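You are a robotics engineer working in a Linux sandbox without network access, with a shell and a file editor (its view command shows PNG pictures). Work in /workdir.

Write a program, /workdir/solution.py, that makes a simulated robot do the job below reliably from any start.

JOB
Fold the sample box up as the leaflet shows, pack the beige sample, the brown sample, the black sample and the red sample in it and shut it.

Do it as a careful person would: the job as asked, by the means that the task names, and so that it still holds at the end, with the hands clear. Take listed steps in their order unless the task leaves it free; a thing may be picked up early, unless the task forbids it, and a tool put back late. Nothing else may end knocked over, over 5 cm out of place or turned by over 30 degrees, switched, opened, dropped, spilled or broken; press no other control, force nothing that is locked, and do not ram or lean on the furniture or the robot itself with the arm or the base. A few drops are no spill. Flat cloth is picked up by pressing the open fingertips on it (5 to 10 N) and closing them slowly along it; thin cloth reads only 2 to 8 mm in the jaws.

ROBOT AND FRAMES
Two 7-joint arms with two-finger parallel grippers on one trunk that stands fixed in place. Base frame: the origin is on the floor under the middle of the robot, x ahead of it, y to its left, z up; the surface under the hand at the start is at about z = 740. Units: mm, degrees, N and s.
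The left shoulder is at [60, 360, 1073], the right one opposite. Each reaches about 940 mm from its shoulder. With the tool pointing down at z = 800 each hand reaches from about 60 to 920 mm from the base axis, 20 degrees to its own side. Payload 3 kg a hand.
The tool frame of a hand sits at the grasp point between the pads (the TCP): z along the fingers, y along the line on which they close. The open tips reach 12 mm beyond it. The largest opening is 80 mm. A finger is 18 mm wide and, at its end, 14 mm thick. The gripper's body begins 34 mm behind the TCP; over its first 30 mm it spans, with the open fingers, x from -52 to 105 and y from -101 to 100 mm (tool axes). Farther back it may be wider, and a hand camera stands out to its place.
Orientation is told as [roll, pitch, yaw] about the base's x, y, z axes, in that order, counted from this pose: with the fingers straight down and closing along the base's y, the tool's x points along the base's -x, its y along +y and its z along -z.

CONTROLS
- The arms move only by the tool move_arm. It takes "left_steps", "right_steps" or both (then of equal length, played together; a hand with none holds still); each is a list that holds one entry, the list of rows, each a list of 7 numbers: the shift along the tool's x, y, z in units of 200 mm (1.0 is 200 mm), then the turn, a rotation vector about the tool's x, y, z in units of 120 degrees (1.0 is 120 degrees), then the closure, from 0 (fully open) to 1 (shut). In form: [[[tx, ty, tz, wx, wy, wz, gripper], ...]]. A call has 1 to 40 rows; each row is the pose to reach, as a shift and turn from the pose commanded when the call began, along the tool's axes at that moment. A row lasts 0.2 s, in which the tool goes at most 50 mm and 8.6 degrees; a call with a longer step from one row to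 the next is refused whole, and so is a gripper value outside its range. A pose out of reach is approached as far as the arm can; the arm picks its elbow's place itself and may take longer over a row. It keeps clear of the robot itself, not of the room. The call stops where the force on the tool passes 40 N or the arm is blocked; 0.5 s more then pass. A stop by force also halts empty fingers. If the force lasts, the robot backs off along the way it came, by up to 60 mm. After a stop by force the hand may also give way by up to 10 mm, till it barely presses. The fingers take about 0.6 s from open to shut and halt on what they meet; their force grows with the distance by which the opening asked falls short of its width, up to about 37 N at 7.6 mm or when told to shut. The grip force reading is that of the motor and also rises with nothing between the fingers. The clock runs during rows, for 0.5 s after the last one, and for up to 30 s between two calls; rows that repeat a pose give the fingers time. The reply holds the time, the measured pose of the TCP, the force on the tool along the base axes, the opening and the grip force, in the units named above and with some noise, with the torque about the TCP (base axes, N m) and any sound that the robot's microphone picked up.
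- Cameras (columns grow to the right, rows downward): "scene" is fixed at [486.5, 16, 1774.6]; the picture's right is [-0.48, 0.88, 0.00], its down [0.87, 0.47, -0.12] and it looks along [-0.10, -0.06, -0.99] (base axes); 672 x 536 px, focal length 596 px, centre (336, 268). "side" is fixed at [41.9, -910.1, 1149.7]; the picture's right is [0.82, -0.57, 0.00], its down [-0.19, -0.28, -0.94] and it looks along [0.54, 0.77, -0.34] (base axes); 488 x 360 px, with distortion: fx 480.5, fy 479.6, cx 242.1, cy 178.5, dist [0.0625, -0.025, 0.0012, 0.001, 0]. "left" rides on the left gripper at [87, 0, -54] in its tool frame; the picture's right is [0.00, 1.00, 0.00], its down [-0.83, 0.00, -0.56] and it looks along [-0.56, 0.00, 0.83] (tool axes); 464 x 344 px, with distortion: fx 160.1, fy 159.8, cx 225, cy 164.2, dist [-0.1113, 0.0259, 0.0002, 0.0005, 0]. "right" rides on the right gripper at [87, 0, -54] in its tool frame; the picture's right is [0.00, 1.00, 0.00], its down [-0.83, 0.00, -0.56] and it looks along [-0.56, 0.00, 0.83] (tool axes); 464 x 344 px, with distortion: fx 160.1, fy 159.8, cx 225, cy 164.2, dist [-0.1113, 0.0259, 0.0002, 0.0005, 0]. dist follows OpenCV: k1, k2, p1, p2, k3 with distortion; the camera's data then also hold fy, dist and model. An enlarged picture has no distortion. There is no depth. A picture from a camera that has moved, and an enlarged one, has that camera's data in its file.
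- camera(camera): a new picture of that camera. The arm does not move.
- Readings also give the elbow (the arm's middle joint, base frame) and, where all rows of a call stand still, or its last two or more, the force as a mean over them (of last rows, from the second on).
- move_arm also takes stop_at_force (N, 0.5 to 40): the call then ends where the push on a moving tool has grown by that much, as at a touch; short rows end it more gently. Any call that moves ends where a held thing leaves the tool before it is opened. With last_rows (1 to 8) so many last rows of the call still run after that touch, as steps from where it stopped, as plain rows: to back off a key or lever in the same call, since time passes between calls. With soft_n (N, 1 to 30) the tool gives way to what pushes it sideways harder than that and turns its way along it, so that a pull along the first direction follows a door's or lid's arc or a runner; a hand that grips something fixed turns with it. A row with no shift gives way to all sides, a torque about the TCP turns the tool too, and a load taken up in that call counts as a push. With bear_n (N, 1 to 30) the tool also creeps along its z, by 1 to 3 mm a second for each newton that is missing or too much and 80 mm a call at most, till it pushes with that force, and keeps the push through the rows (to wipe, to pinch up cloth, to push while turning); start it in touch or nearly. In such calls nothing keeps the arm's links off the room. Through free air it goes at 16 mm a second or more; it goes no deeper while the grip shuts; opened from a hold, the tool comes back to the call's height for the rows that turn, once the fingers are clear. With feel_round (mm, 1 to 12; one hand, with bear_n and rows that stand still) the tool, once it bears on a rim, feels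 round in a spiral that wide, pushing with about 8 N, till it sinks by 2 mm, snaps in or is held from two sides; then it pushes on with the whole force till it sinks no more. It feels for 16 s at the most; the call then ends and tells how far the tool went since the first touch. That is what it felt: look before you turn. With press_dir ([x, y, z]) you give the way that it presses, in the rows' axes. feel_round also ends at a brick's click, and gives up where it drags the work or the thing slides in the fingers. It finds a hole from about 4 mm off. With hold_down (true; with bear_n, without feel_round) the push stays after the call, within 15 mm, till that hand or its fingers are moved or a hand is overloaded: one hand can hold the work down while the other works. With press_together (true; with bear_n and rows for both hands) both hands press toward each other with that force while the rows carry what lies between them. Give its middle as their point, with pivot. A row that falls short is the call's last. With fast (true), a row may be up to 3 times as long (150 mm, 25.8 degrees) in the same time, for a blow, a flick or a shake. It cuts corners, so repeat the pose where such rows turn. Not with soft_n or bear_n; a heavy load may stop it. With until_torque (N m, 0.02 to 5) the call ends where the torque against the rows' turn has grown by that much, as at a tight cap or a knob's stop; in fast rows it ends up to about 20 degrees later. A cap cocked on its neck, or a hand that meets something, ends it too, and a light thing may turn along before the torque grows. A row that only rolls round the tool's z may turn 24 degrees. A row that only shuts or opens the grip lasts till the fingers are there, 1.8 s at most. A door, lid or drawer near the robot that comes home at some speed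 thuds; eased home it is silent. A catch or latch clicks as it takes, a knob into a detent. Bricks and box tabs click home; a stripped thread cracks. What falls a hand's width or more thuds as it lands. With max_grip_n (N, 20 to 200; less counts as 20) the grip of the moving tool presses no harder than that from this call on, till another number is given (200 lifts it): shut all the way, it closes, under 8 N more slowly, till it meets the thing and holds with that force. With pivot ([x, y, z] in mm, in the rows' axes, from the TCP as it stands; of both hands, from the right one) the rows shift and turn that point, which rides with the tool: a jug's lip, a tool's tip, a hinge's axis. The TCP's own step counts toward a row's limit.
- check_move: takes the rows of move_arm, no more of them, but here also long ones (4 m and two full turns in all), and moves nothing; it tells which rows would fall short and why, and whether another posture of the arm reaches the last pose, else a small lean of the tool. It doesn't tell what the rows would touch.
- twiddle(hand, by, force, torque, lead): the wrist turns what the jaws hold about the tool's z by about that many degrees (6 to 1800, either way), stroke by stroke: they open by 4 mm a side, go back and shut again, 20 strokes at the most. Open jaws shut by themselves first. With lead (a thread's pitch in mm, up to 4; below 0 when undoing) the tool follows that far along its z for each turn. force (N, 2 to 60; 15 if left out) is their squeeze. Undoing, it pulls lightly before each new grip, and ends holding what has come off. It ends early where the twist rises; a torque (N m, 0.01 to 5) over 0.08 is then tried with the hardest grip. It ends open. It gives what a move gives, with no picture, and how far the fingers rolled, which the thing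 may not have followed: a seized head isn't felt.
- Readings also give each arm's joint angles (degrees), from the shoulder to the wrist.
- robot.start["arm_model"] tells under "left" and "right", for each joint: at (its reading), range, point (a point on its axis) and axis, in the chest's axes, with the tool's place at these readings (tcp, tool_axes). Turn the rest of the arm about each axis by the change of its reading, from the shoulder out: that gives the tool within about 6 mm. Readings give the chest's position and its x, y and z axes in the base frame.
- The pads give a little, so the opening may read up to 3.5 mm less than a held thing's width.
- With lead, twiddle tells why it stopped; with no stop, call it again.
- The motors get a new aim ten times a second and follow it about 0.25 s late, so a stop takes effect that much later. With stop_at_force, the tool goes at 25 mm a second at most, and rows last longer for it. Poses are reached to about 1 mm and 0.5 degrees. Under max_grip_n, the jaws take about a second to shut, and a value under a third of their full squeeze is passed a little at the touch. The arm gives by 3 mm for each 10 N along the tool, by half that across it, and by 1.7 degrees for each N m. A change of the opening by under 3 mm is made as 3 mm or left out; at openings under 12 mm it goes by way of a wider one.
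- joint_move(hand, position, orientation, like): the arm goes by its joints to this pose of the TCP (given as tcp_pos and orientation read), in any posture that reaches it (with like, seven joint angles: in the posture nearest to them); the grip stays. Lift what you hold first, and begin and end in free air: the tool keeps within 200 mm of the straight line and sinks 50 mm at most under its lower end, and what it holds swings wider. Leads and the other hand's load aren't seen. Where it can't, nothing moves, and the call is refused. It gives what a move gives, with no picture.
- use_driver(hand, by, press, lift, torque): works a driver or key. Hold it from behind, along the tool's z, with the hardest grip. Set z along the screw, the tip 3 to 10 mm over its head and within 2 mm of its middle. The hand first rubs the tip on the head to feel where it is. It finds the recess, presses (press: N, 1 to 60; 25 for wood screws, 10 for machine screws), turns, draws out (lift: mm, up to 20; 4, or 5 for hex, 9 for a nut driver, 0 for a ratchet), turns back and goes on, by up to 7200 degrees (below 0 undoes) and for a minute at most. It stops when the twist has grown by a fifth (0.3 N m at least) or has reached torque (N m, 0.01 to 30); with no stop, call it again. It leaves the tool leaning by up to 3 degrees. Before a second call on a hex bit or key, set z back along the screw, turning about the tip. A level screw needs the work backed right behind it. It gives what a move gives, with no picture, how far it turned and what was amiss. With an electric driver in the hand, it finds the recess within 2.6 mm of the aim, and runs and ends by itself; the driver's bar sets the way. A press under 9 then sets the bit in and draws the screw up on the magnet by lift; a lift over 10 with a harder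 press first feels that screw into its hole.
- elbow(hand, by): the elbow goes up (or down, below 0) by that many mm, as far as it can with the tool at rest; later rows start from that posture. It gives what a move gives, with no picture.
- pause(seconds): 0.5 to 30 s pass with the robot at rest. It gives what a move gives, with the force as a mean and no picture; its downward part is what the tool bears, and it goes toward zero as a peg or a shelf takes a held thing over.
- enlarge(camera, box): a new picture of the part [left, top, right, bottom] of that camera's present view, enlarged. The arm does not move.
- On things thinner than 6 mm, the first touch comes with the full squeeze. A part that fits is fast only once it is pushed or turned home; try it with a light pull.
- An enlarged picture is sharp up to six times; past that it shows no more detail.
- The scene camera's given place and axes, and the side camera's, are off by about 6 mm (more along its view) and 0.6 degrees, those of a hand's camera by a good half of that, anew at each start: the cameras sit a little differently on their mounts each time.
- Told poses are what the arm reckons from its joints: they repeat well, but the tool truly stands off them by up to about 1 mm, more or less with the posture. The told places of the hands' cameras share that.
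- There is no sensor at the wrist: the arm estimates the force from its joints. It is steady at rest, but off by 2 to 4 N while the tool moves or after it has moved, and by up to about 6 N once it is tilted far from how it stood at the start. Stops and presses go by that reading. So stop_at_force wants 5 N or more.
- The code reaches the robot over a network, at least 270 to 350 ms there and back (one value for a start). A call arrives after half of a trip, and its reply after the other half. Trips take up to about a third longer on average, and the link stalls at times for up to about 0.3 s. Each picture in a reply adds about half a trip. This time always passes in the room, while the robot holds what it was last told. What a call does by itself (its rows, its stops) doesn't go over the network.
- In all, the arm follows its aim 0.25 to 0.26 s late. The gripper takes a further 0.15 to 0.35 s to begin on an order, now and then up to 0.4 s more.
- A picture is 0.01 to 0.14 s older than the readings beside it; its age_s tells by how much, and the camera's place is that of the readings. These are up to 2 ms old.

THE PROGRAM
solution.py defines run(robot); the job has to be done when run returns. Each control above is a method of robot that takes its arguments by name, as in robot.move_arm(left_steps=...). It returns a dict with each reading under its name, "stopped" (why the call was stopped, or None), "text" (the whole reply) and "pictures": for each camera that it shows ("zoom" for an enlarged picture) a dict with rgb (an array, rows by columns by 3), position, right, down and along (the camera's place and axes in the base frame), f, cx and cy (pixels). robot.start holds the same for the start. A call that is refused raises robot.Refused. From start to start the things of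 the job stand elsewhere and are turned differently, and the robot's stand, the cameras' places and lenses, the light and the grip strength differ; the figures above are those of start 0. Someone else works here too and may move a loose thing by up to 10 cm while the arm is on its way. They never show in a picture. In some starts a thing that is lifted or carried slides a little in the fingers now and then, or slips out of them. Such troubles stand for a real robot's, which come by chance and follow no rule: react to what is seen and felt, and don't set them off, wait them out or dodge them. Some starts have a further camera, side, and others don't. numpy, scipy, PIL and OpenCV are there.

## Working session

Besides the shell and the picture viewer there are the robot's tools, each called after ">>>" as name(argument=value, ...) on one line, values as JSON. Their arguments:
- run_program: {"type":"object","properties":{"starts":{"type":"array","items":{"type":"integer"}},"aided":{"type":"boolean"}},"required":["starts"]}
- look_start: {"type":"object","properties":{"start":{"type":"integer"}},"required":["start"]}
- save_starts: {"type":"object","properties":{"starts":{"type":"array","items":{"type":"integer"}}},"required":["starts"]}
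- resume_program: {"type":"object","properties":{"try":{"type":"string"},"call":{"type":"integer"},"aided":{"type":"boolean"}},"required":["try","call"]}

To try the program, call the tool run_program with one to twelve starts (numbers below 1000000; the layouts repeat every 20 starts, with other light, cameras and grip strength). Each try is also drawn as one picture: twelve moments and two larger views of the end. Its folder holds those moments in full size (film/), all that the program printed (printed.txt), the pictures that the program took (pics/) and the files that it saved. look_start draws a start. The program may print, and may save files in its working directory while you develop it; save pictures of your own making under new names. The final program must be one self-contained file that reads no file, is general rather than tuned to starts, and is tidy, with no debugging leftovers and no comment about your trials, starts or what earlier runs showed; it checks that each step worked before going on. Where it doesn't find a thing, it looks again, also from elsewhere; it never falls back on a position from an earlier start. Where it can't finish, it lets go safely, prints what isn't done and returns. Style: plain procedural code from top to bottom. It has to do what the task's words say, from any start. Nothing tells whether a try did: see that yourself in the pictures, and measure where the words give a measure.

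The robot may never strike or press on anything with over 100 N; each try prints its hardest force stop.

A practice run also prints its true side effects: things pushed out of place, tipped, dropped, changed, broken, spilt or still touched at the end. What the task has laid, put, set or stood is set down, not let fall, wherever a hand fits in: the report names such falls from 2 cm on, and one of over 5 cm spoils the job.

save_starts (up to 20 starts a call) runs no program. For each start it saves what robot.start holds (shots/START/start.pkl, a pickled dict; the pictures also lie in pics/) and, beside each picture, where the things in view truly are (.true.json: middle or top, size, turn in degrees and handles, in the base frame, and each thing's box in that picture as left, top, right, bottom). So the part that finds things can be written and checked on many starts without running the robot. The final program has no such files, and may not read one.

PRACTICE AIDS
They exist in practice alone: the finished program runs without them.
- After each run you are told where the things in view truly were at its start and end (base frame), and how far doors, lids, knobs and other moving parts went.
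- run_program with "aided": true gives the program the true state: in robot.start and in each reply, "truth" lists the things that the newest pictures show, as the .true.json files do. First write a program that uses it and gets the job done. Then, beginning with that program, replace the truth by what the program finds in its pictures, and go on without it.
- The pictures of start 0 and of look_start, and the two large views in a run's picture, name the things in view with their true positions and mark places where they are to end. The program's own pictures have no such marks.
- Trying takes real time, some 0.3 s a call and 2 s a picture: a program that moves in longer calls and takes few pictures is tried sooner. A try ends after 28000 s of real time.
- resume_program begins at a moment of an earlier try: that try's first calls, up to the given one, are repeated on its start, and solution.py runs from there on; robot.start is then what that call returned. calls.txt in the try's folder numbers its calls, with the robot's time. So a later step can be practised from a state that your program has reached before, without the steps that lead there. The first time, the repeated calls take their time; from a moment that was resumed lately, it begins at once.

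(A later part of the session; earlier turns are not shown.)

```bash
cd /workdir && cat dev/p2_vision.py dev/p2b_things.py
```

```text
# ---------------------------------------------------------------- pictures

FOCAL, CENTRE, VIEW_SIZE = 160.0, np.array([250.0, 180.0]), (500, 290)
CARD_WARMTH = 0.36      # log(red / blue) of the card, over that of the table


def project(view, points, error=None):
    """Pixels of base-frame points; error is the camera's shift and turn off its told place."""
    error = S.camera_error[view.hand] if error is None else error
    seen = ((points - view.position) @ view.axes.T - error[:3]) @ turn(error[3:], 1.0)
    return CENTRE + FOCAL * seen[..., :2] / np.maximum(seen[..., 2:], 5.0)


def pick(image, pixels):
    pixels = pixels.astype(np.float32)
    return cv2.remap(image, pixels[..., 0], pixels[..., 1], cv2.INTER_LINEAR)


def paint(mask, pixels, value=1):
    cv2.fillConvexPoly(mask, cv2.convexHull(np.round(pixels * 8).astype(np.int32)), value, shift=3)


def hand_parts(pose):
    """The corners of boxes that enclose a hand: both fingers first, then the body, camera and wrist."""
    position, axes, opening = pose
    inner = opening / 2 - 3
    boxes = [((-13, 13), (s * inner, s * (inner + 26)), (-34, 15)) for s in (1, -1)]
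    boxes += [((-35, 35), (-105, 105), (-160, -32)), ((-55, 108), (-20, 20), (-115, -32)),
              ((-70, 70), (-70, 70), (-330, -160))]
    return [np.array(np.meshgrid(*box)).reshape(3, -1).T @ axes.T + position for box in boxes]


def make_view(hand, picture, reading):
    """A hand's picture without distortion, as log colours, with the hands masked out."""
    lens = np.array([[picture["f"], 0, picture["cx"]], [0, picture.get("fy", picture["f"]), picture["cy"]], [0, 0, 1]])
    ideal = np.array([[FOCAL, 0, CENTRE[0]], [0, FOCAL, CENTRE[1]], [0, 0, 1]])
    pixels = cv2.initUndistortRectifyMap(lens, np.array(picture.get("dist", [0.0] * 5), float), None, ideal,
                                         VIEW_SIZE, cv2.CV_32FC2)[0]
    rgb = np.asarray(picture["rgb"], np.float32)
    view = SimpleNamespace(hand=hand, position=np.array(picture["position"], float),
                           axes=np.array([picture[k] for k in ("right", "down", "along")], float),
                           colour=np.log(pick(rgb, pixels) + 8))
    view.warmth = view.colour[..., 0] - view.colour[..., 2]
    valid = (pick(np.ones(rgb.shape[:2], np.float32), pixels) > 0.99).astype(np.uint8)
    for other in HANDS:
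        for part in hand_parts(measured(other, reading))[:2 if other == hand else None]:
            paint(valid, project(view, part), 0)
    view.valid = cv2.erode(valid, np.ones((5, 5), np.uint8), borderValue=0).astype(np.float32)
    return view


def look(hand):
    reply = S.robot.camera(camera=hand)
    return make_view(hand, reply["pictures"][hand], S.reading)


def chroma(colour):
    return colour[..., :1] - colour[..., 1:]


def table_tint(views):
    """The commonest chroma in the middle of the table, as one camera shows it."""
    patch = grid(np.arange(540, 700, 4), np.arange(-480, 400, 4), TABLE)
    found = []
    for view in views:
        pixels = project(view, patch)
        found.append(chroma(pick(view.colour, pixels))[pick(view.valid, pixels) > 0.99])
    found = np.vstack(found)
    found = found[found[:, 1] < np.percentile(found[:, 1], 20) + CARD_WARMTH / 3]
    return np.median(found, 0)


def cardness(view):
    """+1 where the picture shows card, -1 where it shows something cooler, 0 where it shows nothing."""
    return np.clip((view.warmth - S.tint[view.hand][1]) / CARD_WARMTH * 4 - 1.8, -1, 1) * view.valid


# ---------------------------------------------------------------- finding the box

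def rim_points(outline):
    """Points along an outline and their outward normals."""
    points, normals = [], []
    for a, b in zip(outline, outline[1:] + outline[:1]):
        a, b = np.array([*a, 0.0]), np.array([*b, 0.0])
        length = np.linalg.norm(b - a)
        for share in np.linspace(0, 1, int(length / 5) + 3)[1:-1]:
            points.append(a + share * (b - a))
            normals.append(np.cross(b - a, UP) / length)
    return np.array(points), np.array(normals)


RIMS = {name: rim_points(panel[3]) for name, panel in PANELS.items()}
CORNERS = {name: np.array([(x, y, z) for x, y in panel[3] for z in (-CARD / 2, CARD / 2)])
           for name, panel in PANELS.items()}


def panel_frames(frame, bends):
    """For each panel, the turn and shift that take it from the flat blank to its place."""
    frames = {None: (turn(UP, frame[2]), np.array([frame[0], frame[1], TABLE + CARD / 2]))}
    for name, (parent, hinge, way, _) in PANELS.items():
        axes, origin = frames[parent]
        if bends.get(name):
            bent = turn([way[1], -way[0], 0], bends[name])
            hinge = np.array([*hinge, 0.0])
            axes, origin = axes @ bent, origin + axes @ (hinge - bent @ hinge)
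        frames[name] = axes, origin
    return frames


def silhouette(view, frame, bends):
    mask = np.zeros(VIEW_SIZE[::-1], np.uint8)
    frames = panel_frames(frame, bends)
    for name in PANELS:
        paint(mask, project(view, CORNERS[name] @ frames[name][0].T + frames[name][1]))
    return mask


def match_outline(view, frame, bends, reach):
    """Pairs points on the box's expected outline with the edges of card seen within reach of them."""
    frames = panel_frames(frame, bends)
    mask = silhouette(view, frame, bends).astype(np.float32)
    steps = np.arange(-reach - 1.5, reach + 1.6, 0.25)
    matches, expected = [], 0
    for name, (points, normals) in RIMS.items():
        axes, origin = frames[name]
        sight = (view.position - origin) @ axes - points
        points = points - np.outer(np.sign(sight[:, 2]) * np.sign((sight * normals).sum(1)), UP) * CARD / 2
        pixels = project(view, points @ axes.T + origin)
        along = project(view, (points + np.cross(UP, normals)) @ axes.T + origin) - pixels
        out = along[:, ::-1] * [1, -1] / (np.linalg.norm(along, axis=1, keepdims=True) + 1e-9)
        ends = pixels[:, None] + out[:, None] * np.array([[-3], [3]])
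        sides = pick(mask, ends)
        out *= np.sign(sides[:, :1] - sides[:, 1:])
        usable = (np.abs(sides[:, 0] - sides[:, 1]) > 0.9) & (pick(view.valid, ends).min(1) > 0.99)
        usable &= pick(mask, pixels[:, None] + 1.5 * out[:, None])[:, 0] < 0.7
        if not usable.any():
            continue
        points, pixels, out = points[usable], pixels[usable], out[usable]
        line = pixels[:, None] + out[:, None] * steps[:, None]
        profile = cv2.blur(pick(view.warmth, line), (5, 1))
        drop = (profile[:, :-8] - profile[:, 8:]) * (pick(view.valid, line)[:, 4:-4] > 0.99)
        best = (drop * (1 - 0.3 * np.abs(steps[4:-4]) / reach)).argmax(1)
        found = (drop.max(1) > CARD_WARMTH / 5) & (np.abs(steps[4:-4][best]) <= reach)
        expected += len(points)
        matches.append((name, points[found], (pixels + out * steps[4:-4][best][:, None])[found], out[found]))
    return matches, expected


def fit_box(views, frame, bends, free=(), cameras=(), reaches=(9, 5, 3, 2)):
    """Fits the box's place, the free bends and the named cameras' errors to the outlines in the views."""
    start = np.r_[frame, [bends[name] for name in free], np.zeros(6 * len(cameras))]
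    doubt = np.r_[10, 10, 3, [3] * len(free), [1, 1, 1, 0.1, 0.1, 0.1] * len(cameras)]

    def unpack(values):
        errors = dict(zip(cameras, values[3 + len(free):].reshape(-1, 6)))
        return values[:3], {**bends, **dict(zip(free, values[3:]))}, errors

    def misses(values):
        frame, bends, errors = unpack(values)
        frames = panel_frames(frame, bends)
        result = [(values - start) / doubt * 0.3]
        for view, (matches, _) in zip(views, matched):
            if matches:
                points = np.vstack([p @ frames[name][0].T + frames[name][1] for name, p, _, _ in matches])
                seen, out = (np.vstack([match[k] for match in matches]) for k in (2, 3))
                result.append(((project(view, points, errors.get(view.hand)) - seen) * out).sum(1))
        return np.concatenate(result)

    values = start
    for reach in reaches:
        matched = [match_outline(view, *unpack(values)[:2], reach) for view in views]
        values = least_squares(misses, values, loss="cauchy", f_scale=reach / 4, x_scale=doubt, max_nfev=12).x
        S.camera_error.update(unpack(values)[2])
    hits = int((np.abs(misses(values)[len(values):]) < 1.0).sum())
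    return SimpleNamespace(frame=values[:3], bends=unpack(values)[1], hits=hits,
                           share=hits / max(1, sum(expected for _, expected in matched)))


def search_box(view, frame, bends, span, yaws):
    """The place within span of the given one where the box's outline fits the card in the view best."""
    step, shifts = 4.0, int(span / 4)
    near = grid(*[np.arange(-110, 111) * step] * 2) + [frame[0], frame[1], TABLE]
    wide = grid(*[np.arange(-110 - shifts, 111 + shifts) * step] * 2) + [frame[0], frame[1], TABLE]
    seen = pick(cardness(view), project(view, wide))
    eye, best = view.position, (-np.inf, frame)
    for yaw in yaws:
        frames = panel_frames((frame[0], frame[1], yaw), bends)
        shape = np.zeros(near.shape[:2], np.uint8)
        for name in PANELS:
            corners = CORNERS[name] @ frames[name][0].T + frames[name][1]
            cast = eye + (corners - eye) * (eye[2] - TABLE) / np.maximum(eye[2] - corners[:, 2:], 20)
            paint(shape, (cast - near[0, 0])[:, 1::-1] / step)
        shape = shape.astype(np.float32)
        score = cv2.matchTemplate(seen, shape - cv2.GaussianBlur(shape, (0, 0), 4), cv2.TM_CCORR)
        i, j = np.unravel_index(score.argmax(), score.shape)
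        if score[i, j] > best[0]:
            best = score[i, j], np.array([frame[0] + (i - shifts) * step, frame[1] + (j - shifts) * step, yaw])
    return best[1]


def likeliest_bend(view, name, angles):
    """The angle of one panel at which most of the expected outline is really seen."""
    def support(angle):
        matches, expected = match_outline(view, S.box, {**S.bends, name: angle}, 2)
        return 2 * sum(len(match[1]) for match in matches) - expected - 0.05 * abs(angle - S.bends[name])
    return max(angles, key=support)


def locate(hand, unsure=()):
    """Looks where the box and its springy panels are now; the unsure ones may stand at any angle."""
    view = look(hand)
    fit = fit_box([view], S.box, S.bends, S.springy)
    if fit.share < 0.75:
        found = search_box(view, S.box, S.bends, 130, S.box[2] + np.arange(-39, 40, 3))
        other = fit_box([view], found, S.bends, S.springy)
        if other.hits > 1.2 * fit.hits:
            fit = other
    if fit.hits < 25 or fit.share < 0.35:
        raise Hitch("the box was not seen clearly")
    S.box, S.bends = fit.frame, fit.bends
    if unsure:
        for name in unsure:
            S.bends[name] = likeliest_bend(view, name, np.arange(0.0, 110.0, 3))
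        fit = fit_box([view], S.box, S.bends, S.springy, reaches=(3, 2))
        S.box, S.bends = fit.frame, fit.bends
    return view


# ---------------------------------------------------------------- finding the samples and the free table

# Each sample's top against the table: its log brightness, the root of its redness, and the spread of that.
LOOKS = {"beige": (0.2, 0.33, 0.07), "brown": (-0.45, 0.44, 0.08), "black": (-0.5, 0.11, 0.1), "red": (-0.45, 0.85, 0.17)}
WAYS = [(axis, way) for axis in (0, 1) for way in (1, -1)]


def band(image, axis, first, last):
    """Each pixel's mean over the pixels from first to last steps further along an axis."""
    steps = np.arange(-np.ceil(max(abs(first), abs(last))), np.ceil(max(abs(first), abs(last))) + 1)
    kernel = np.clip(np.minimum(steps - min(first, last), max(first, last) - steps) + 1, 0, 1)
    kernel = (kernel / kernel.sum()).astype(np.float32)
    return cv2.filter2D(image, -1, kernel[:, None] if axis == 0 else kernel[None], borderType=cv2.BORDER_CONSTANT)


def outer_edges(view, ticks, frame):
    """For each way out of a block that stands square to the frame: where its outline may run, and where
    the view can tell.  A side that faces the camera ends at its foot, any other at its top."""
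    eye, slopes, valid = within(view.position, frame), [], []
    for height in (0.5, SAMPLE[2] - 0.5):
        pixels = project(view, place(grid(ticks, ticks, height), frame))
        colour = pick(view.colour, pixels)
        slopes.append([np.sqrt(cv2.Sobel(colour, -1, axis, 1 - axis) ** 2 @ np.ones(3, np.float32)) / 8
                       for axis in (0, 1)])
        valid.append(pick(view.valid, pixels))
    edges = {}
    for axis, way in WAYS:
        facing = np.expand_dims(way * (eye[axis] - ticks) > 0, 1 - axis)
        slope, seen = np.where(facing, slopes[0][axis], slopes[1][axis]), np.where(facing, *valid)
        beyond = band(slope, axis, 3 * way, 6 * way)
        crest = slope / (cv2.dilate(slope, np.ones((5, 1) if axis == 0 else (1, 5))) + 1e-4)
        sharp = np.clip((slope - beyond - 0.01) / (beyond + 0.025), 0, 1) * crest ** 2 * seen
        edges[axis, way] = 1.5 * band(sharp, axis, -0.8, 0.8), seen
    return edges


def find_samples(views, middle, span, step):
    """Blocks of a sample's size within span of middle, the most likely first."""
    ticks = np.arange(-int(span / step), int(span / step) + 1) * step
    found = []
    for yaw in np.arange(0, 90, 2.5 * step):
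        frame = (*middle, yaw)
        edges = [outer_edges(view, ticks, frame) for view in views]
        edges = {key: sum(e[key][0] for e in edges) / np.maximum(sum(e[key][1] for e in edges), 1) for key in WAYS}
        for size, quarter in ((SAMPLE[:2], 0), (SAMPLE[1::-1], 90)):
            score = 1
            for axis, way in WAYS:
                run, out = 0.42 * size[1 - axis] / step, way * (size[axis] / 2 - 0.7) / step
                score = score * band(band(edges[axis, way], 1 - axis, -run, run), axis, out, out)
            for i, j in np.argwhere((score == cv2.dilate(score, np.ones((15, 15)))) & (score > 0.02)):
                found.append((score[i, j], np.array([*place([ticks[i], ticks[j], 0], frame)[:2], yaw + quarter])))
    samples = []
    for score, frame in sorted(found, key=lambda item: -item[0]):
        if all(np.linalg.norm(frame[:2] - other.frame[:2]) > 40 for other in samples):
            samples.append(SimpleNamespace(frame=frame, score=score, colour=top_colour(views, frame)))
    return samples


def top_colour(views, frame):
    """Brightness, redness and warmth of a sample's top, against the table's."""
    top = place(grid(np.linspace(-27, 27, 10), np.linspace(-17, 17, 7), SAMPLE[2]), frame)
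    around = place(grid(np.linspace(-80, 80, 12), np.linspace(-70, 70, 12)), frame)
    found = []
    for view in views:
        colours = [pick(view.colour, project(view, points))[pick(view.valid, project(view, points)) > 0.99]
                   for points in (top, around)]
        if len(colours[0]) > top[..., 0].size / 2:
            found.append([np.percentile(colours[0][:, 1], 30) - np.median(colours[1][:, 1]),
                          *(np.median(chroma(colours[0]), 0) - S.tint[view.hand])])
    return np.mean(found, 0) if found else np.zeros(3)


CELL = 4.0
MAP = grid(np.arange(150, 1050, CELL), np.arange(-750, 600, CELL), TABLE)


def disc(radius):
    return cv2.getStructuringElement(cv2.MORPH_ELLIPSE, (2 * int(radius / CELL) + 1,) * 2)


def map_table(views):
    """Finds the table top as the smooth stretch of its tint round the blank, and the leaflet as the
    large gap in that stretch."""
    blank = np.zeros(MAP.shape[:2], np.uint8)
    for name, (axes, origin) in list(panel_frames(S.box, {}).items())[1:]:
        paint(blank, (CORNERS[name] @ axes.T + origin - MAP[0, 0])[:, 1::-1] / CELL)
    blank, bare = cv2.dilate(blank, disc(24)), np.zeros_like(blank)
    for view in views:
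        colour = cv2.GaussianBlur(view.colour, (0, 0), 1)
        slope = np.hypot(cv2.Sobel(colour, -1, 1, 0), cv2.Sobel(colour, -1, 0, 1)).max(2) / 8
        plain = (slope < 0.04) & (np.abs(cv2.blur(chroma(colour), (3, 3)) - S.tint[view.hand]) < [0.055, 0.08]).all(2)
        plain = (pick(plain * view.valid, project(view, MAP)) > 0.5).astype(np.uint8)
        count, labels, stats, _ = cv2.connectedComponentsWithStats(cv2.morphologyEx(plain, cv2.MORPH_OPEN, disc(8)))
        for label in range(1, count):
            if stats[label, cv2.CC_STAT_AREA] * CELL ** 2 > 150 ** 2 and blank[labels == label].any():
                bare[labels == label] = 1
    if not bare.any():
        raise GiveUp("the table top was not found")
    top = np.zeros_like(bare)
    paint(top, np.argwhere(cv2.morphologyEx(bare, cv2.MORPH_OPEN, disc(24)))[:, ::-1])
    hidden = cv2.morphologyEx(top & ~(bare | blank) & 1, cv2.MORPH_OPEN, disc(16))
    _, labels, stats, _ = cv2.connectedComponentsWithStats(hidden)
    behind = MAP[..., 0] > S.box[0] + 100
    sizes = np.bincount(labels[behind & (labels > 0)], minlength=1)
    leaflet = (labels == sizes.argmax()) & (labels > 0)
    S.to_edge = cv2.distanceTransform(top, cv2.DIST_L2, 5) * CELL
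    S.to_leaflet = cv2.distanceTransform((~leaflet).astype(np.uint8), cv2.DIST_L2, 5) * CELL


def room(distances, points):
    """Looks points of the base frame up in one of the table's distance maps."""
    cells = np.round((np.asarray(points)[..., :2] - MAP[0, 0, :2]) / CELL).astype(int)
    cells = np.clip(cells, 0, np.array(distances.shape) - 1)
    return distances[cells[..., 0], cells[..., 1]]


def see_samples(views, middle, span, step):
    """Notes where the samples that aren't packed yet lie, as far as the views show; returns their colours."""
    found = [sample for sample in find_samples(views, middle, span, step)
             if sample.score > 0.15 and room(S.to_edge, sample.frame) > 0 and room(S.to_leaflet, sample.frame) > 0]
    wanted = [colour for colour in COLOURS if colour not in S.packed]
    costs = np.full((len(wanted), len(found) + len(wanted)), 12.0)
    for i, colour in enumerate(wanted):
        brightness, redness, spread = LOOKS[colour]
        for j, sample in enumerate(found):
            moved = np.linalg.norm(sample.frame[:2] - S.samples[colour][:2]) if colour in S.samples else 0
            costs[i, j] = (((sample.colour[0] - brightness) / 0.35) ** 2 + min(moved / 30, 2) + 0.8 / sample.score
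                           + ((np.sqrt(max(sample.colour[1], 0)) - redness) / spread) ** 2 - 2)
            if any(np.linalg.norm(sample.frame[:2] - S.samples[other][:2]) < 20 for other in S.packed):
                costs[i, j] = 99
    seen = {wanted[i]: found[j].frame for i, j in zip(*linear_sum_assignment(costs)) if j < len(found)}
    S.samples.update(seen)
    return set(seen)
```

```bash
cd /workdir && head -c 29000 dev/p3_job.py
```

```text
# ---------------------------------------------------------------- getting ready

def survey():
    """Finds the blank and the table from high up, with both hands' cameras."""
    views = []
    for x, tilt in ((620, 0), (470, 20)):
        move(rest=2, left=at([x, 200, 335], lean(0, 0, tilt), 80, BASE),
             right=at([x, -200, 335], lean(0, 0, tilt), 80, BASE))
        views += [look(hand) for hand in HANDS]
    S.tint = {hand: table_tint([view for view in views if view.hand == hand]) for hand in HANDS}
    fits = [fit_box([view], search_box(view, (520, -150, 0), {}, 300, np.arange(-60, 61, 3)), {}) for view in views]
    fit = max(fits, key=lambda fit: fit.hits)
    if fit.hits < 60:
        raise Hitch("the blank was not seen")
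    S.box = fit.frame
    return views


def calibrate_cameras():
    """Looks at the blank with the hands turned several ways, which shows how the cameras sit."""
    x, y = np.clip(S.box[0], 450, 640), np.clip(S.box[1], -230, -60)
    views = []
    for yaw, left_yaw in ((90, -90), (180, 0)):
        swing("right", at([x, y - 110, 200], lean(yaw), 80, BASE))
        swing("left", at([x, y + 210, 200], lean(left_yaw), 80, BASE))
        views += [look(hand) for hand in HANDS]
    start = fit_box(views[-1:], search_box(views[-1], S.box, {}, 130, S.box[2] + np.arange(-39, 40, 3)), {})
    fit = fit_box(views, start.frame, {}, cameras=HANDS, reaches=(12, 7, 4, 2, 2))
    if fit.share < 0.7:
        S.camera_error = {hand: np.zeros(6) for hand in HANDS}
        raise Hitch("the views of the blank do not agree")
    S.box = fit.frame


def look_for_samples(wanted, views=()):
    """Looks from one place after another till the wanted samples are seen."""
    missing = set(wanted) - (see_samples(views, (570, 110), 400, 2) if views else set())
    for x, y, yaw in ((580, 200, 0), (480, 160, -180), (580, 260, -90), (680, 120, 0), (560, -40, 0), (440, 0, -180)):
        if not missing:
            return
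        move(left=raised("left", 290))
        swing("left", at([x, y, 290], lean(yaw), 80, BASE))
        missing -= see_samples([look("left")], (x, y), 330, 2)
    if missing:
        raise GiveUp(f"could not find the {' and '.join(sorted(missing))} sample")


def work_place():
    """The box's place for folding: square, between the arms, on the table and clear of the leaflet."""
    hands_reach = [(232, -90, 0), (232, -20, 0), (215, -270, 0), (215, -200, 0), (195, 130, 0), (140, 190, 0)]
    chosen = None
    for x in range(350, 670, 5):
        frame = np.array([x, WORK_Y, 0.0])
        if chosen is not None and room(S.to_leaflet, place(hands_reach, frame)).min() < 8:
            break
        chosen = frame
        if x >= WORK_X and room(S.to_edge, frame) > 170 or x >= 600 and room(S.to_edge, frame) > 115:
            break
    return chosen


def rectangle_gap(points, frame, low, high):
    """How far points of the base frame lie outside a rectangle that is given in another frame."""
    local = within(points, frame)[..., :2]
    beyond = np.maximum(np.subtract(low, local), local - high)
    return np.linalg.norm(np.maximum(beyond, 0), axis=-1) + np.minimum(beyond.max(-1), 0)


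def out_of_the_way(points):
    """By how much samples at these points keep clear of the blank's way, the folding and the leaflet."""
    gaps = [rectangle_gap(points, S.box + share * (S.work - S.box), (-140, -325), (140, 190)) - 55
            for share in np.linspace(0, 1, 9)]
    gaps += [rectangle_gap(points, S.work, (-180, -360), (180, 240)) - 45, room(S.to_leaflet, points) - 120,
             740 - np.linalg.norm(points[..., :2] - SHOULDER["left"], axis=-1)]
    return np.min(gaps, axis=0)


def best_grip(colour, lengthwise_only):
    """The grip on a sample that leaves the hand most room: (frame, lean, opening, sample's width, room)."""
    x, y, yaw = S.samples[colour]
    half = np.array(SAMPLE[:2]) / 2
    out = np.array([x, y]) - SHOULDER["left"]
    grips = []
    for quarter in (90, 270) if lengthwise_only else (0, 90, 180, 270):
        frame = np.array([x, y, wrap(yaw + quarter, -225)])
        span = SAMPLE[0] if quarter % 180 else SAMPLE[1]
        opening = min(80, span + 20)
        outward = out @ [cos(frame[2]), sin(frame[2])] / np.linalg.norm(out)
        tilt = 0.0
        if np.linalg.norm(out) > 760:
            tilt = -18.0 if outward > 0 else 30.0
        fingers = place([(u, s * (opening / 2 + v), 0) for u in (-10, 0, 10) for v in (0, 15) for s in (1, -1)], frame)
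        body = place([(u + tilt, v, 0) for u, v in ((-106, 0), (55, 0), (-32, -103), (32, -103), (-32, 103), (32, 103))],
                     frame)
        gaps = [rectangle_gap(fingers, other, -half, half).min() for name, other in S.samples.items() if name != colour]
        gaps += [room(S.to_leaflet, body).min() - 5, 785 - np.linalg.norm(out) + 207 * abs(sin(tilt) * outward), 15]
        grips.append((min(gaps) - abs(frame[2] + 45) / 40, (frame, tilt, opening, span, min(gaps))))
    return max(grips, key=lambda grip: grip[0])[1]


def take(colour, lengthwise_only):
    """Picks a sample up with the left hand and returns the grip, or None if the fingers have no room."""
    travel = 120 if room(S.to_leaflet, S.samples[colour]) > 170 else 290
    move(left=raised("left", travel))
    for count in range(6):
        frame, tilt, opening, span, gap = best_grip(colour, lengthwise_only)
        if gap < 2 and lengthwise_only:
            return None
        if count == 0 or abs(frame[2] - last[2]) > 30:
            move(left=raised("left", travel))
            swing("left", at([0, 0, travel], lean(0, 0, tilt), opening, frame))
        last = frame
        settle("left", at([0, 0, 40 if count else 90], lean(0, 0, tilt), opening, frame))
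        before = S.samples[colour]
        if colour not in see_samples([look("left")], frame[:2], 160, 1):
            look_for_samples([colour])
        elif count and np.linalg.norm(S.samples[colour][:2] - before[:2]) < 4:
            break
    frame, tilt, opening, span, gap = best_grip(colour, lengthwise_only)
    if abs(frame[2] - last[2]) > 30:
        raise Hitch(f"the {colour} sample lies otherwise than it did")
    low = GRIP_HEIGHT + 9 * abs(sin(tilt))
    move(left=at([0, 0, 30], lean(0, 0, tilt), opening, frame))
    if not lower(at([0, 0, low], lean(0, 0, tilt), opening, frame)):
        raise Hitch(f"the fingers came down on something at the {colour} sample")
    set_opening("left", 0)
    if abs(width("left") - span + 1) > 4:
        set_opening("left", 80)
        raise Hitch(f"the {colour} sample is not between the fingers")
    return frame, tilt, opening, span


def lower(pose):
    """Lowers the left hand till it touches something; tells whether it came within 3 mm of the pose."""
    for _ in range(4):
        before = measured("left")[0][2]
        if not feel(7, 5, left=pose) or measured("left")[0][2] - pose[0][2] < 3:
            return True
        if before - measured("left")[0][2] < 1:
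            break
    return False


def carry(way, span):
    """Carries the held sample along a way; if it is lost, the fingers open and that is a hitch."""
    stopped = move(25, rest=1, may_stop=True, left=way)
    if abs(width("left") - span + 1) > 5:
        set_opening("left", 80)
        raise Hitch("the sample slipped out of the fingers")
    return stopped


def park(colour):
    """Moves a sample to the nearest free spot that is out of the way."""
    frame, tilt, opening, span = take(colour, False)
    spots = grid(np.arange(300, 820, 10), np.arange(100, 480, 10), TABLE).reshape(-1, 3)
    margins = [out_of_the_way(spots), room(S.to_edge, spots) - 55,
               np.linalg.norm(spots[:, :2] - SHOULDER["left"], axis=1) - 380]
    margins += [np.linalg.norm(spots[:, :2] - other[:2], axis=1) - 100 for name, other in S.samples.items()
                if name != colour]
    value = np.minimum(np.min(margins, axis=0), 10) - np.linalg.norm(spots[:, :2] - frame[:2], axis=1) / 50
    spot = np.array([*spots[value.argmax(), :2], frame[2]])
    low = GRIP_HEIGHT + 9 * abs(sin(tilt))
    carry([at([0, 0, low + 25], lean(0, 0, tilt), 0, where) for where in (frame, spot)], span)
    lower(at([0, 0, low - 1], lean(0, 0, tilt), 0, spot))
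    set_opening("left", opening)
    S.samples[colour] = np.array([*spot[:2], S.samples[colour][2]])
    move(left=raised("left", 60))


def clear_the_way():
    """Parks the samples that lie in the way, those first that the fingers have most room at."""
    for _ in range(8):
        in_the_way = [colour for colour, frame in S.samples.items() if out_of_the_way(np.array([*frame[:2], TABLE])) < -8]
        if not in_the_way:
            return
        colour = max(in_the_way, key=lambda colour: min(best_grip(colour, False)[4], 8) + S.samples[colour][1] / 100)
        attempt(f"move the {colour} sample aside", park, colour)


def slide_blank():
    """Slides the blank to the work place under a fingertip of each hand."""
    def pads(frame, height):
        poses = {}
        for hand, y, outward in (("left", 110, 12), ("right", -200, -12)):
            far = np.linalg.norm(place([0, y, 0], start)[:2] - SHOULDER[hand]) > 690
            poses[hand] = at([0, y, height], turn(UP, -frame[2]) @ lean(0, outward, -15 if far else 15), 0, frame)
        return poses

    start = S.box
    move(**{hand: raised(hand, 110) for hand in HANDS})
    for hand in ("right", "left"):
        swing(hand, pads(start, 110)[hand])
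    for _ in range(6):
        locate("right")
        off = S.work - S.box
        if abs(off[0]) < 6 and abs(off[1]) < 10 and abs(off[2]) < 2:
            return
        start = S.box
        move(rest=1, **pads(start, 14))
        move(4, **pads(start, 3.5))
        count = int((np.linalg.norm(off[:2]) + 3.5 * abs(off[2])) / 25) + 2
        way = [pads(start + off * share, 6.5) for share in np.arange(1, count + 1) / count]
        move(rest=1, may_stop=True, options={"bear_n": 12}, **{hand: [poses[hand] for poses in way] for hand in HANDS})
        S.box = S.work.copy()
        move(rest=1, **{hand: raised(hand, 110) for hand in HANDS})
        for hand in HANDS:
            aim_where_it_is(hand)
    raise Hitch("the blank does not follow the fingers")


# ---------------------------------------------------------------- folding

# Where a hand holds the card down: the hand, its place, its attitude and its opening.
ON_FRONT = ("left", (0, 95), (0, 0, 10), 80)
ON_BACK = ("right", (0, -100), (180, 0, -10), 80)
ON_LID = ("left", (0, -165), (-90, 15, 0), 0)


def hold_down(spot):
    """Has one hand press on the flat card, unless it does so already."""
    hand, point, attitude, opening = spot
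    if S.holds.get(hand) == spot:
        return
    for other in sorted(HANDS, key=lambda other: other in S.holds):
        withdraw(other)
    swing(hand, at([*point, 120], lean(*attitude), opening))
    locate(hand)
    settle(hand, [at([*point, height], lean(*attitude), opening) for height in (70, 9.5)])
    before = force(hand)
    move(3, may_stop=True, **{hand: at([*point, 4 - 0.3 * HOLD_FORCE], lean(*attitude), opening)})
    press_down(hand, spot)
    sideways = (force(hand) - before) * [1, 1, 0]
    if np.linalg.norm(sideways) > 3:
        press_down(hand, spot, 0.3 * sideways)


def locate_held(hand, unsure=()):
    """Locates the box and checks that the other hand still holds it where it should."""
    locate(hand, unsure)
    for holder, (_, point, _, _) in S.holds.items():
        if np.linalg.norm(tip_of(holder)[:2] - point) > 9:
            raise Hitch("the card has moved under the holding hand")


def touch_table(hand, pose_at):
    """The height at which the fingertips meet the table, felt for along pose_at(height)."""
    settle(hand, [pose_at(height) for height in (70, 10, 4)])
    for _ in range(3):
        if not feel(5, 0.7, **{hand: pose_at(-2.5)}):
            break
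        touch = (measured(hand)[0] - pose_at(0)[0])[2]
        if touch < 2:
            return touch
    return 0.3


def crease(name, along, attitude, top, seconds, least, attitude_over=None):
    """Folds a panel with the back of the right hand's closed fingers: lifts it by its edge, gets under
    it, bends it over to top and waits there, so that it stays up at least that far."""
    _, hinge, way, outline = PANELS[name]
    way = np.array([*way, 0.0])
    root = np.array([*hinge, 0.0]) + along * (1 - np.abs(way) - UP)
    depth = max((np.array([*corner, 0.0]) - root) @ way for corner in outline)
    attitude_over = attitude if attitude_over is None else attitude_over
    table = 0.0

    def finger(out, height, attitude=attitude):
        back = attitude[:, 1] * np.sign(attitude[:, 1] @ way)
        return at(root + out * way + (height + table) * UP + 14 * back, attitude)

    def arc(radius, angles, attitude=attitude):
        return [finger(radius * cos(angle), radius * sin(angle), attitude) for angle in angles]

    swing("right", finger(-14, 110))
    locate_held("right", [name] if name in S.springy else ())
    for extra in (0, 4, 8):
        if S.bends[name] >= least:
            return
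        table = touch_table("right", lambda height: finger(depth + 7, height - table))
        if S.bends[name] < 12:
            move(6, rest=1, right=[finger(depth + out, 0.3) for out in (7, 0, -3, -6)]
                 + arc(depth - 7, (10, 20, 30, 40, 48)))
            move(10, rest=1, right=[finger(depth + 4, 0.65 * depth), finger(depth + 4, 2.3)])
        S.springy.add(name)
        S.bends[name] = 85.0
        if feel(14, 6, right=[finger(depth * cos(angle) - 4.2, max(1.7, depth * (sin(angle) - 0.25)))
                              for angle in (15, 22, 31, 40, 50, 62, 75)]):
            raise Hitch("the finger did not get under the panel")
        move(8, rest=1, right=arc(0.765 * depth, np.linspace(90, top + extra, 6), attitude_over))
        wait(seconds)
        move(15, right=arc(0.765 * depth, [110], attitude_over) + [finger(22, 0.78 * depth), finger(22, 75)])
        settle("right", finger(-14, 110))
        locate_held("right", [name])
    if S.bends[name] < least:
        raise Hitch("the panel does not stay up")


def fold_side(end):
    hold_down(ON_FRONT)
    crease("side" + end, -55, lean(90, -5), 154, 8, 79)
    S.springy |= {"back ear" + end, "front ear" + end}


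def fold_ear(hand, name):
    """Swings an ear in between the sides with the pad of the outer finger."""
    hold_down(ON_FRONT if hand == "right" else ON_BACK)
    across, along = (1 if name.endswith("+") else -1), (1 if hand == "left" else -1)

    def pad(inward, out, height, tilt=0):
        return at([across * (68.6 - inward), along * (78.2 + out), height], lean(-90 * along, 5 * along, across * tilt), 36)

    swing(hand, pad(20, 50, 110))
    locate_held(hand)
    settle(hand, [pad(-22, 44, 80, 6), pad(-22, 44, 13, 6)])
    move(8, **{hand: [pad(36 * sin(angle) - 5, 36 * cos(angle) + 10, 13, 6) for angle in (-10, 5, 20, 35, 50)]
               + [pad(32, 24, 17, 3), pad(43, 10, 22)]})
    move(10, rest=6, **{hand: [pad(10 + 36 * sin(angle), 10 + 36 * cos(angle), 22) for angle in np.linspace(105, 155, 4)]})
    move(15, **{hand: [pad(44, 0, 22), pad(44, 8, 80)]})
    settle(hand, pad(68, 20, 110))
    S.bends[name] = 84.0
    locate_held(hand, [name])
    if S.bends[name] < 45:
        raise Hitch("the ear still stands out")


def straighten_sides():
    """Nudges both sides upright, so that the ears lie low enough for the front wall to roll over them."""
    for across in (-1, 1):
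        def pad(out, height):
            return at([across * (70 + out), 52, height], lean(-90, 8), 36)
        move(left=[pad(24, 80), pad(24, 33)])
        move(6, rest=2, left=pad(0, 33))
        move(15, left=[pad(14, 33), pad(14, 80)])


def finger_edge(y, height, tilt, opening, x, to_far, back=0):
    """The left hand across the front wall, with the tip of its rear finger at y and height: the pad's
    corner, or with back=14 the back's."""
    reach = back + opening / 2
    return at([x, y + reach * cos(tilt), height - reach * sin(tilt)], lean(0, tilt, to_far), opening)


def raise_front_wall():
    """Lifts the front strip by its edge, hooks the front finger behind it and stands the wall up."""
    hold_down(ON_BACK)
    swing("left", at([45, 170, 110], lean(0, 0, 6)))
    locate_held("left", ["front wall"] if "front wall" in S.springy else ())
    hinge, depth, table = 81.6, 102.2, 0.0

    def finger(out, height):
        return finger_edge(hinge + out, height + table, 0, 0, 45, 6, back=14)

    def hook(out, height, x=45, to_far=0):
        return at([x, hinge + out - 40 * cos(20), height + table + 40 * sin(20)], lean(0, 20, to_far), 80)

    if S.bends["front wall"] < 25:
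        table = touch_table("left", lambda height: finger(depth + 7, height))
        move(8, rest=5, left=[finger(depth + out, 0.3) for out in (7, 0, -3, -6)]
             + [finger((depth - 7 - angle / 4) * cos(angle), (depth - 7 - angle / 4) * sin(angle))
                for angle in (6, 12, 20, 28, 36)])
        move(20, rest=1, left=[finger(depth + 10, 60), hook(depth + 8, 60), hook(depth + 8, 6)])
        S.springy |= {"front wall", "wall top"}
        S.bends.update({"front wall": 40.0, "wall top": 19.0, "inner wall": 3.0})
        move(8, rest=15, left=[hook(96, 7), hook(82, 18), hook(66, 42), hook(42, 62, 52, 5), hook(14, 68, 58, 10),
                               hook(0, 70, 58, 10)])
        settle("left", [hook(45, 66, 58, 10), hook(75, 66, 58, 10), hook(75, 130, 58, 10)], 15)
        locate_held("left", ["front wall"])
    if S.bends["front wall"] < 25:
        raise Hitch("the front wall still lies flat")


def lock_front_wall():
    """Rolls the inner wall over the ears, pinches it against the front wall and presses its tabs home."""
    if not S.pinched:
        raise_front_wall()
        move(20, rest=1, left=[finger_edge(y, z, 25, 70, 58, 10, back=14) for y, z in ((150, 125), (150, 70), (118, 78))])
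        move(8, rest=1, left=[finger_edge(y, z, 25, 70, 58, 10, back=14) for y, z in ((90, 84), (68, 78), (53, 64))]
             + [finger_edge(48, 53, 25, 70, 58, 10)])
        move(3, rest=3, left=finger_edge(48, 53, 25, 44, 58, 10))
        move(5, rest=1, left=[finger_edge(43, 40, 12, 44, 58, 10), finger_edge(42, 25, 0, 44, 58, 10)])
        move(3, rest=2, left=[finger_edge(50, 16, 0, 34, 52, 5), finger_edge(54, 10, 0, 30, 52, 5)])
        move(3, rest=8, left=at([52, 73, 10], lean(0, 0, 5)))
        move(2, rest=4, left=at([52, 78, 10], lean(0, 0, 5)))
        if not 6 < width("left") < 12.5:
            raise Hitch(f"the front wall is {width('left'):.0f} mm thick between the fingers")
        set_opening("left", 34)
        move(left=raised("left", 75))
        S.pinched = True
        S.springy -= {"front wall", "wall top", "side+", "side-", "front ear+", "front ear-"}
        S.bends.update({"front wall": 89.5, "wall top": 84.0, "inner wall": 95.0, "side+": 89.5, "side-": 89.5,
                        "front ear+": 90.0, "front ear-": 90.0})
    else:
        hold_down(ON_BACK)
        swing("left", at([40, 78, 110], lean(0, 0, 10)))
    clicks = 0
    for x in (40, -40, 0):
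        settle("left", [at([x, 78, 75], lean(0, 0, 10)), at([x, 78, 55], lean(0, 0, 10))])
        feel(20, 2, left=at([x, 78, 38], lean(0, 0, 10)))
        clicks += S.reading["text"].count("click")
        move(left=raised("left", 75))
        if clicks >= 2:
            return
    print("the front wall is pressed home, but its tabs were not both heard to click")


def fold_wing(end):
    hold_down(ON_LID)
    crease("wing" + end, -240, lean(90, -8), 156, 6, 86)


def fold_flap():
    """The flap is folded less far, so that it will spring against the inner wall and keep the lid shut."""
    hold_down(ON_LID)
    move(right=[raised("right", 110), at([50, -330, 110], lean(90, -8))])
    crease("flap", 50, lean(180, 0, 5), 134, 4, 68, lean(180, -10, 5))


def on_lid(wall, lid, radius, outside=CARD / 2):
    """Y and height of a point of the lid, with the back wall and the lid bent by these angles."""
    both = wall + lid
    return (-81.6 - 47 * cos(wall) - radius * cos(both) - outside * sin(both),
            CARD / 2 + 47 * sin(wall) + radius * sin(both) - outside * cos(both))


def from_behind(y, height, tilt):
    """The right hand's closed fingers, leaning back, with the front corner of their tips at y and height."""
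    return at([0, y - 9 * cos(tilt), height - 9 * sin(tilt)], lean(90, -tilt))


def from_front(y, height, tilt):
    """The left hand's closed fingers, leaning forward, with the rear corner of their tips at y and height."""
    return at([0, y + 9 * cos(tilt), height - 9 * sin(tilt)], lean(-90, tilt))


def behind_lid(steps):
    return [from_behind(*on_lid(wall, lid, radius), tilt) for wall, lid, radius, tilt in steps]


def raise_back_wall():
    """With the left hand holding the tray by its far side, lifts the lid by its flap, then gets behind it
    and pushes the back wall upright, so that both stay up at a slant."""
    def at_flap(wall, lid, tilt, opening=0, back=13):
        y, height = on_lid(wall, lid, 153.1, 0)
        return at([0, y + back * sin(tilt), height + back * cos(tilt)], lean(180, tilt), opening)

    for hand in ("right", "left"):
        withdraw(hand)
    swing("left", at([40, 50, 130], lean(-90, 10), 30))
    locate("left", ["back wall"] if "back wall" in S.springy else ())
    settle("left", [at([87, 50, height], lean(-90, 30), 30) for height in (100, 32)])
    set_opening("left", 0)
    if not 1.2 < width("left") < 6:
        raise Hitch("the side wall is not between the fingers")
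    if S.bends["back wall"] < 12:
        swing("right", at_flap(0, 0, -18, 40, 110))
        settle("right", at_flap(0, 0, -18, 40))
        set_opening("right", 0)
        if not 1.2 < width("right") < 6:
            raise Hitch("the flap is not between the fingers")
        S.springy |= {"back wall", "lid"}
        move(20, rest=10, right=[at_flap(0.72 * both, 0.28 * both, min(45, both - 16)) for both in range(10, 81, 10)])
        move(25, rest=1, right=[at_flap(0.8 * both, 0.2 * both, min(45, both - 14)) for both in range(70, 19, -10)])
        set_opening("right", 50)
        move(25, right=[at_flap(16, 4, 6, 50, 70), at_flap(16, 4, 6, 0, 90), at([0, -330, 150], lean(135))])
    swing("right", from_behind(-320, 130, 40))
    settle("right", from_behind(-300, 52, 40), 30)
    way = [(16, 4, 140, 40), (26, 8, 135, 40), (38, 12, 130, 40), (50, 15, 125, 40), (62, 18, 115, 40),
           (74, 20, 85, 40), (88, 22, 50, 40)]
    move(12, rest=25, right=behind_lid(way))
    move(25, right=behind_lid([(70, 18, 85, 40), (55, 14, 115, 40), (38, 10, 130, 40)])
         + [from_behind(-290, 100, 40), from_behind(-330, 150, 25)])
    S.bends.update({"back wall": 41.0, "lid": 4.0})
    set_opening("left", 30)
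    move(left=at([87, 50, 100], lean(-90, 30), 30))
    settle("left", at([0, 40, 170], lean(-90), 80))
    locate("left", ["back wall"])
    if S.bends["back wall"] + S.bends["lid"] < 30:
        raise Hitch("the lid has sunk back")


# ---------------------------------------------------------------- packing and shutting

# Where each sample goes in the tray, with the hand's yaw: three side by side and one across behind them.
SLOTS = {"beige": (-51, 7, 0), "brown": (0, 7, 0), "black": (51, 7, 0), "red": (0, -52, -90)}


def pack(colour):
    """Takes a sample by its ends and sets it down in its slot."""
    while (grip := take(colour, True)) is None:
        park(colour)
    frame, tilt, _, span = grip
    x, y, yaw = SLOTS[colour]
    attitude = lean(yaw, 0, 0)
    carry([at([0, 0, 30], lean(0, 0, tilt), 0, frame), at([x, 170, 30], attitude), at([x, 150, 64], attitude),
           at([x, y, 64], attitude)], span)
    locate("left")
    for nudge in ((0, 0), (0, -3), (0, 3), (3, 0), (-3, 0)):
        settle("left", at([x + nudge[0], y + nudge[1], 60], attitude))
        lower(at([x + nudge[0], y + nudge[1], CARD + GRIP_HEIGHT - 1], attitude))
        if tip_of("left")[2] < CARD + GRIP_HEIGHT + 10:
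            break
    else:
        raise GiveUp(f"the {colour} sample finds no room in the box")
    if abs(width("left") - span + 1) > 5:
        set_opening("left", 80)
        raise Hitch("the sample slipped out of the fingers")
    S.samples[colour] = np.array([*place(tip_of("left"), S.box)[:2], S.box[2] + yaw + 90])
    set_opening("left", 73)
    S.packed.append(colour)
    move(left=raised("left", 110))


def shut_lid():
    """The right hand swings the lid over; the left steadies the tray, then tucks the flap inside."""
    swing("left", at([0, 60, 190], lean(-90)))
    locate("left", ["back wall"])
    settle("left", [from_front(75, 95, 35), from_front(75, 62, 35)])
    move(2, rest=1, left=from_front(75, 49, 35))
    swing("right", from_behind(-320, 140, 35))
    move(right=from_behind(-260, 110, 35))
    move(10, rest=1, right=behind_lid([(40, 6, 132, 35), (55, 10, 132, 32), (70, 15, 130, 28), (84, 24, 128, 25),
                                       (89, 38, 125, 25), (89, 48, 115, 25), (89, 58, 102, 25), (89, 63, 95, 25)]))
    move(10, left=[from_front(88, 62, 35), from_front(105, 80, 25)])
    move(8, rest=1, right=behind_lid([(89, 68, 90, 25)]))
    move(6, rest=1, left=[from_front(y, z, 25) for y, z in ((90, 82), (75, 80), (61, 76))])
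    move(4, rest=1, left=[from_front(61, 66, 25), from_front(62, 58, 25)],
         right=behind_lid([(89, 73, 90, 25), (89, 79, 90, 25)]))
    move(10, left=[from_front(80, 62, 25), from_front(150, 90, 25)])
    feel(25, 4, right=behind_lid([(90, 84, 90, 20), (90, 97, 90, 15)]))
    pressed = tip_of("right")[2]
    wait(8)
    move(15, right=raised("right", 80))
    settle("right", at([0, -60, 200], lean(90)))
    S.bends.update({"back wall": 88.0, "lid": 92.0, "flap": 88.0})
    wait(5)
    settle("left", at([0, 170, 130], lean(-90)))
    locate("left", ["lid"])
    if pressed > 54 or S.bends["back wall"] + S.bends["lid"] < 173:
        raise Hitch("the lid is not down")


# ---------------------------------------------------------------- the job

def get_ready():
    views = attempt("find the blank", survey)
    attempt("measure the blank", calibrate_cameras)
    map_table(views)
    look_for_samples(COLOURS, views)
    S.work = work_place()
    swing("right", at([480, -400, 200], lean(0), 0, BASE))
    clear_the_way()
    attempt("slide the blank to its place", slide_blank)


def fold_sides():
    for end in "+-":
        attempt("fold a side up", fold_side, end)


def fold_ears():
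    for hand, name in (("right", "back ear-"), ("right", "back ear+"), ("left", "front ear+"), ("left", "front ear-")):
        attempt(f"fold a {name[:-1]} in", fold_ear, hand, name)


def fold_front():
    attempt("straighten the sides", straighten_sides)
    attempt("lock the front wall", lock_front_wall)


def fold_lid():
    for end in "+-":
        attempt("fold a wing", fold_wing, end)
    attempt("fold the flap", fold_flap)


def fold_back():
    attempt("raise the back wall", raise_back_wall)


def pack_samples():
    for colour in COLOURS:
        attempt(f"pack the {colour} sample", pack, colour, tries=5)


def shut():
    attempt("shut the lid", shut_lid)


STEPS = [("laying the blank out", get_ready), ("folding the sides", fold_sides), ("folding the ears", fold_ears),
         ("locking the front wall", fold_front), ("folding the wings and the flap", fold_lid),
         ("raising the back wall", fold_back), ("packing the samples", pack_samples), ("shutting the lid", shut)]


def begin(robot):
    S.robot, S.reading = robot, robot.start
    S.aim = {hand: measured(hand) for hand in HANDS}
    S.camera_error = {hand: np.zeros(6) for hand in HANDS}
    S.box = np.array([500.0, 0.0, 0.0])
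    S.bends, S.springy = dict.fromkeys(PANELS, 0.0), set()
    S.holds, S.samples, S.packed, S.pinched = {}, {}, [], False


def run(robot):
    begin(robot)
    for index, (_, step) in enumerate(STEPS):
        try:
            step()
        except (GiveUp, Hitch, robot.Refused) as trouble:
            print(f"Stopped: {trouble}.  Not done: {', '.join(name for name, _ in STEPS[index:])}.")
            break
    else:
        print("The box is folded, packed and shut.")
    for hand in HANDS:
        withdraw(hand)
```

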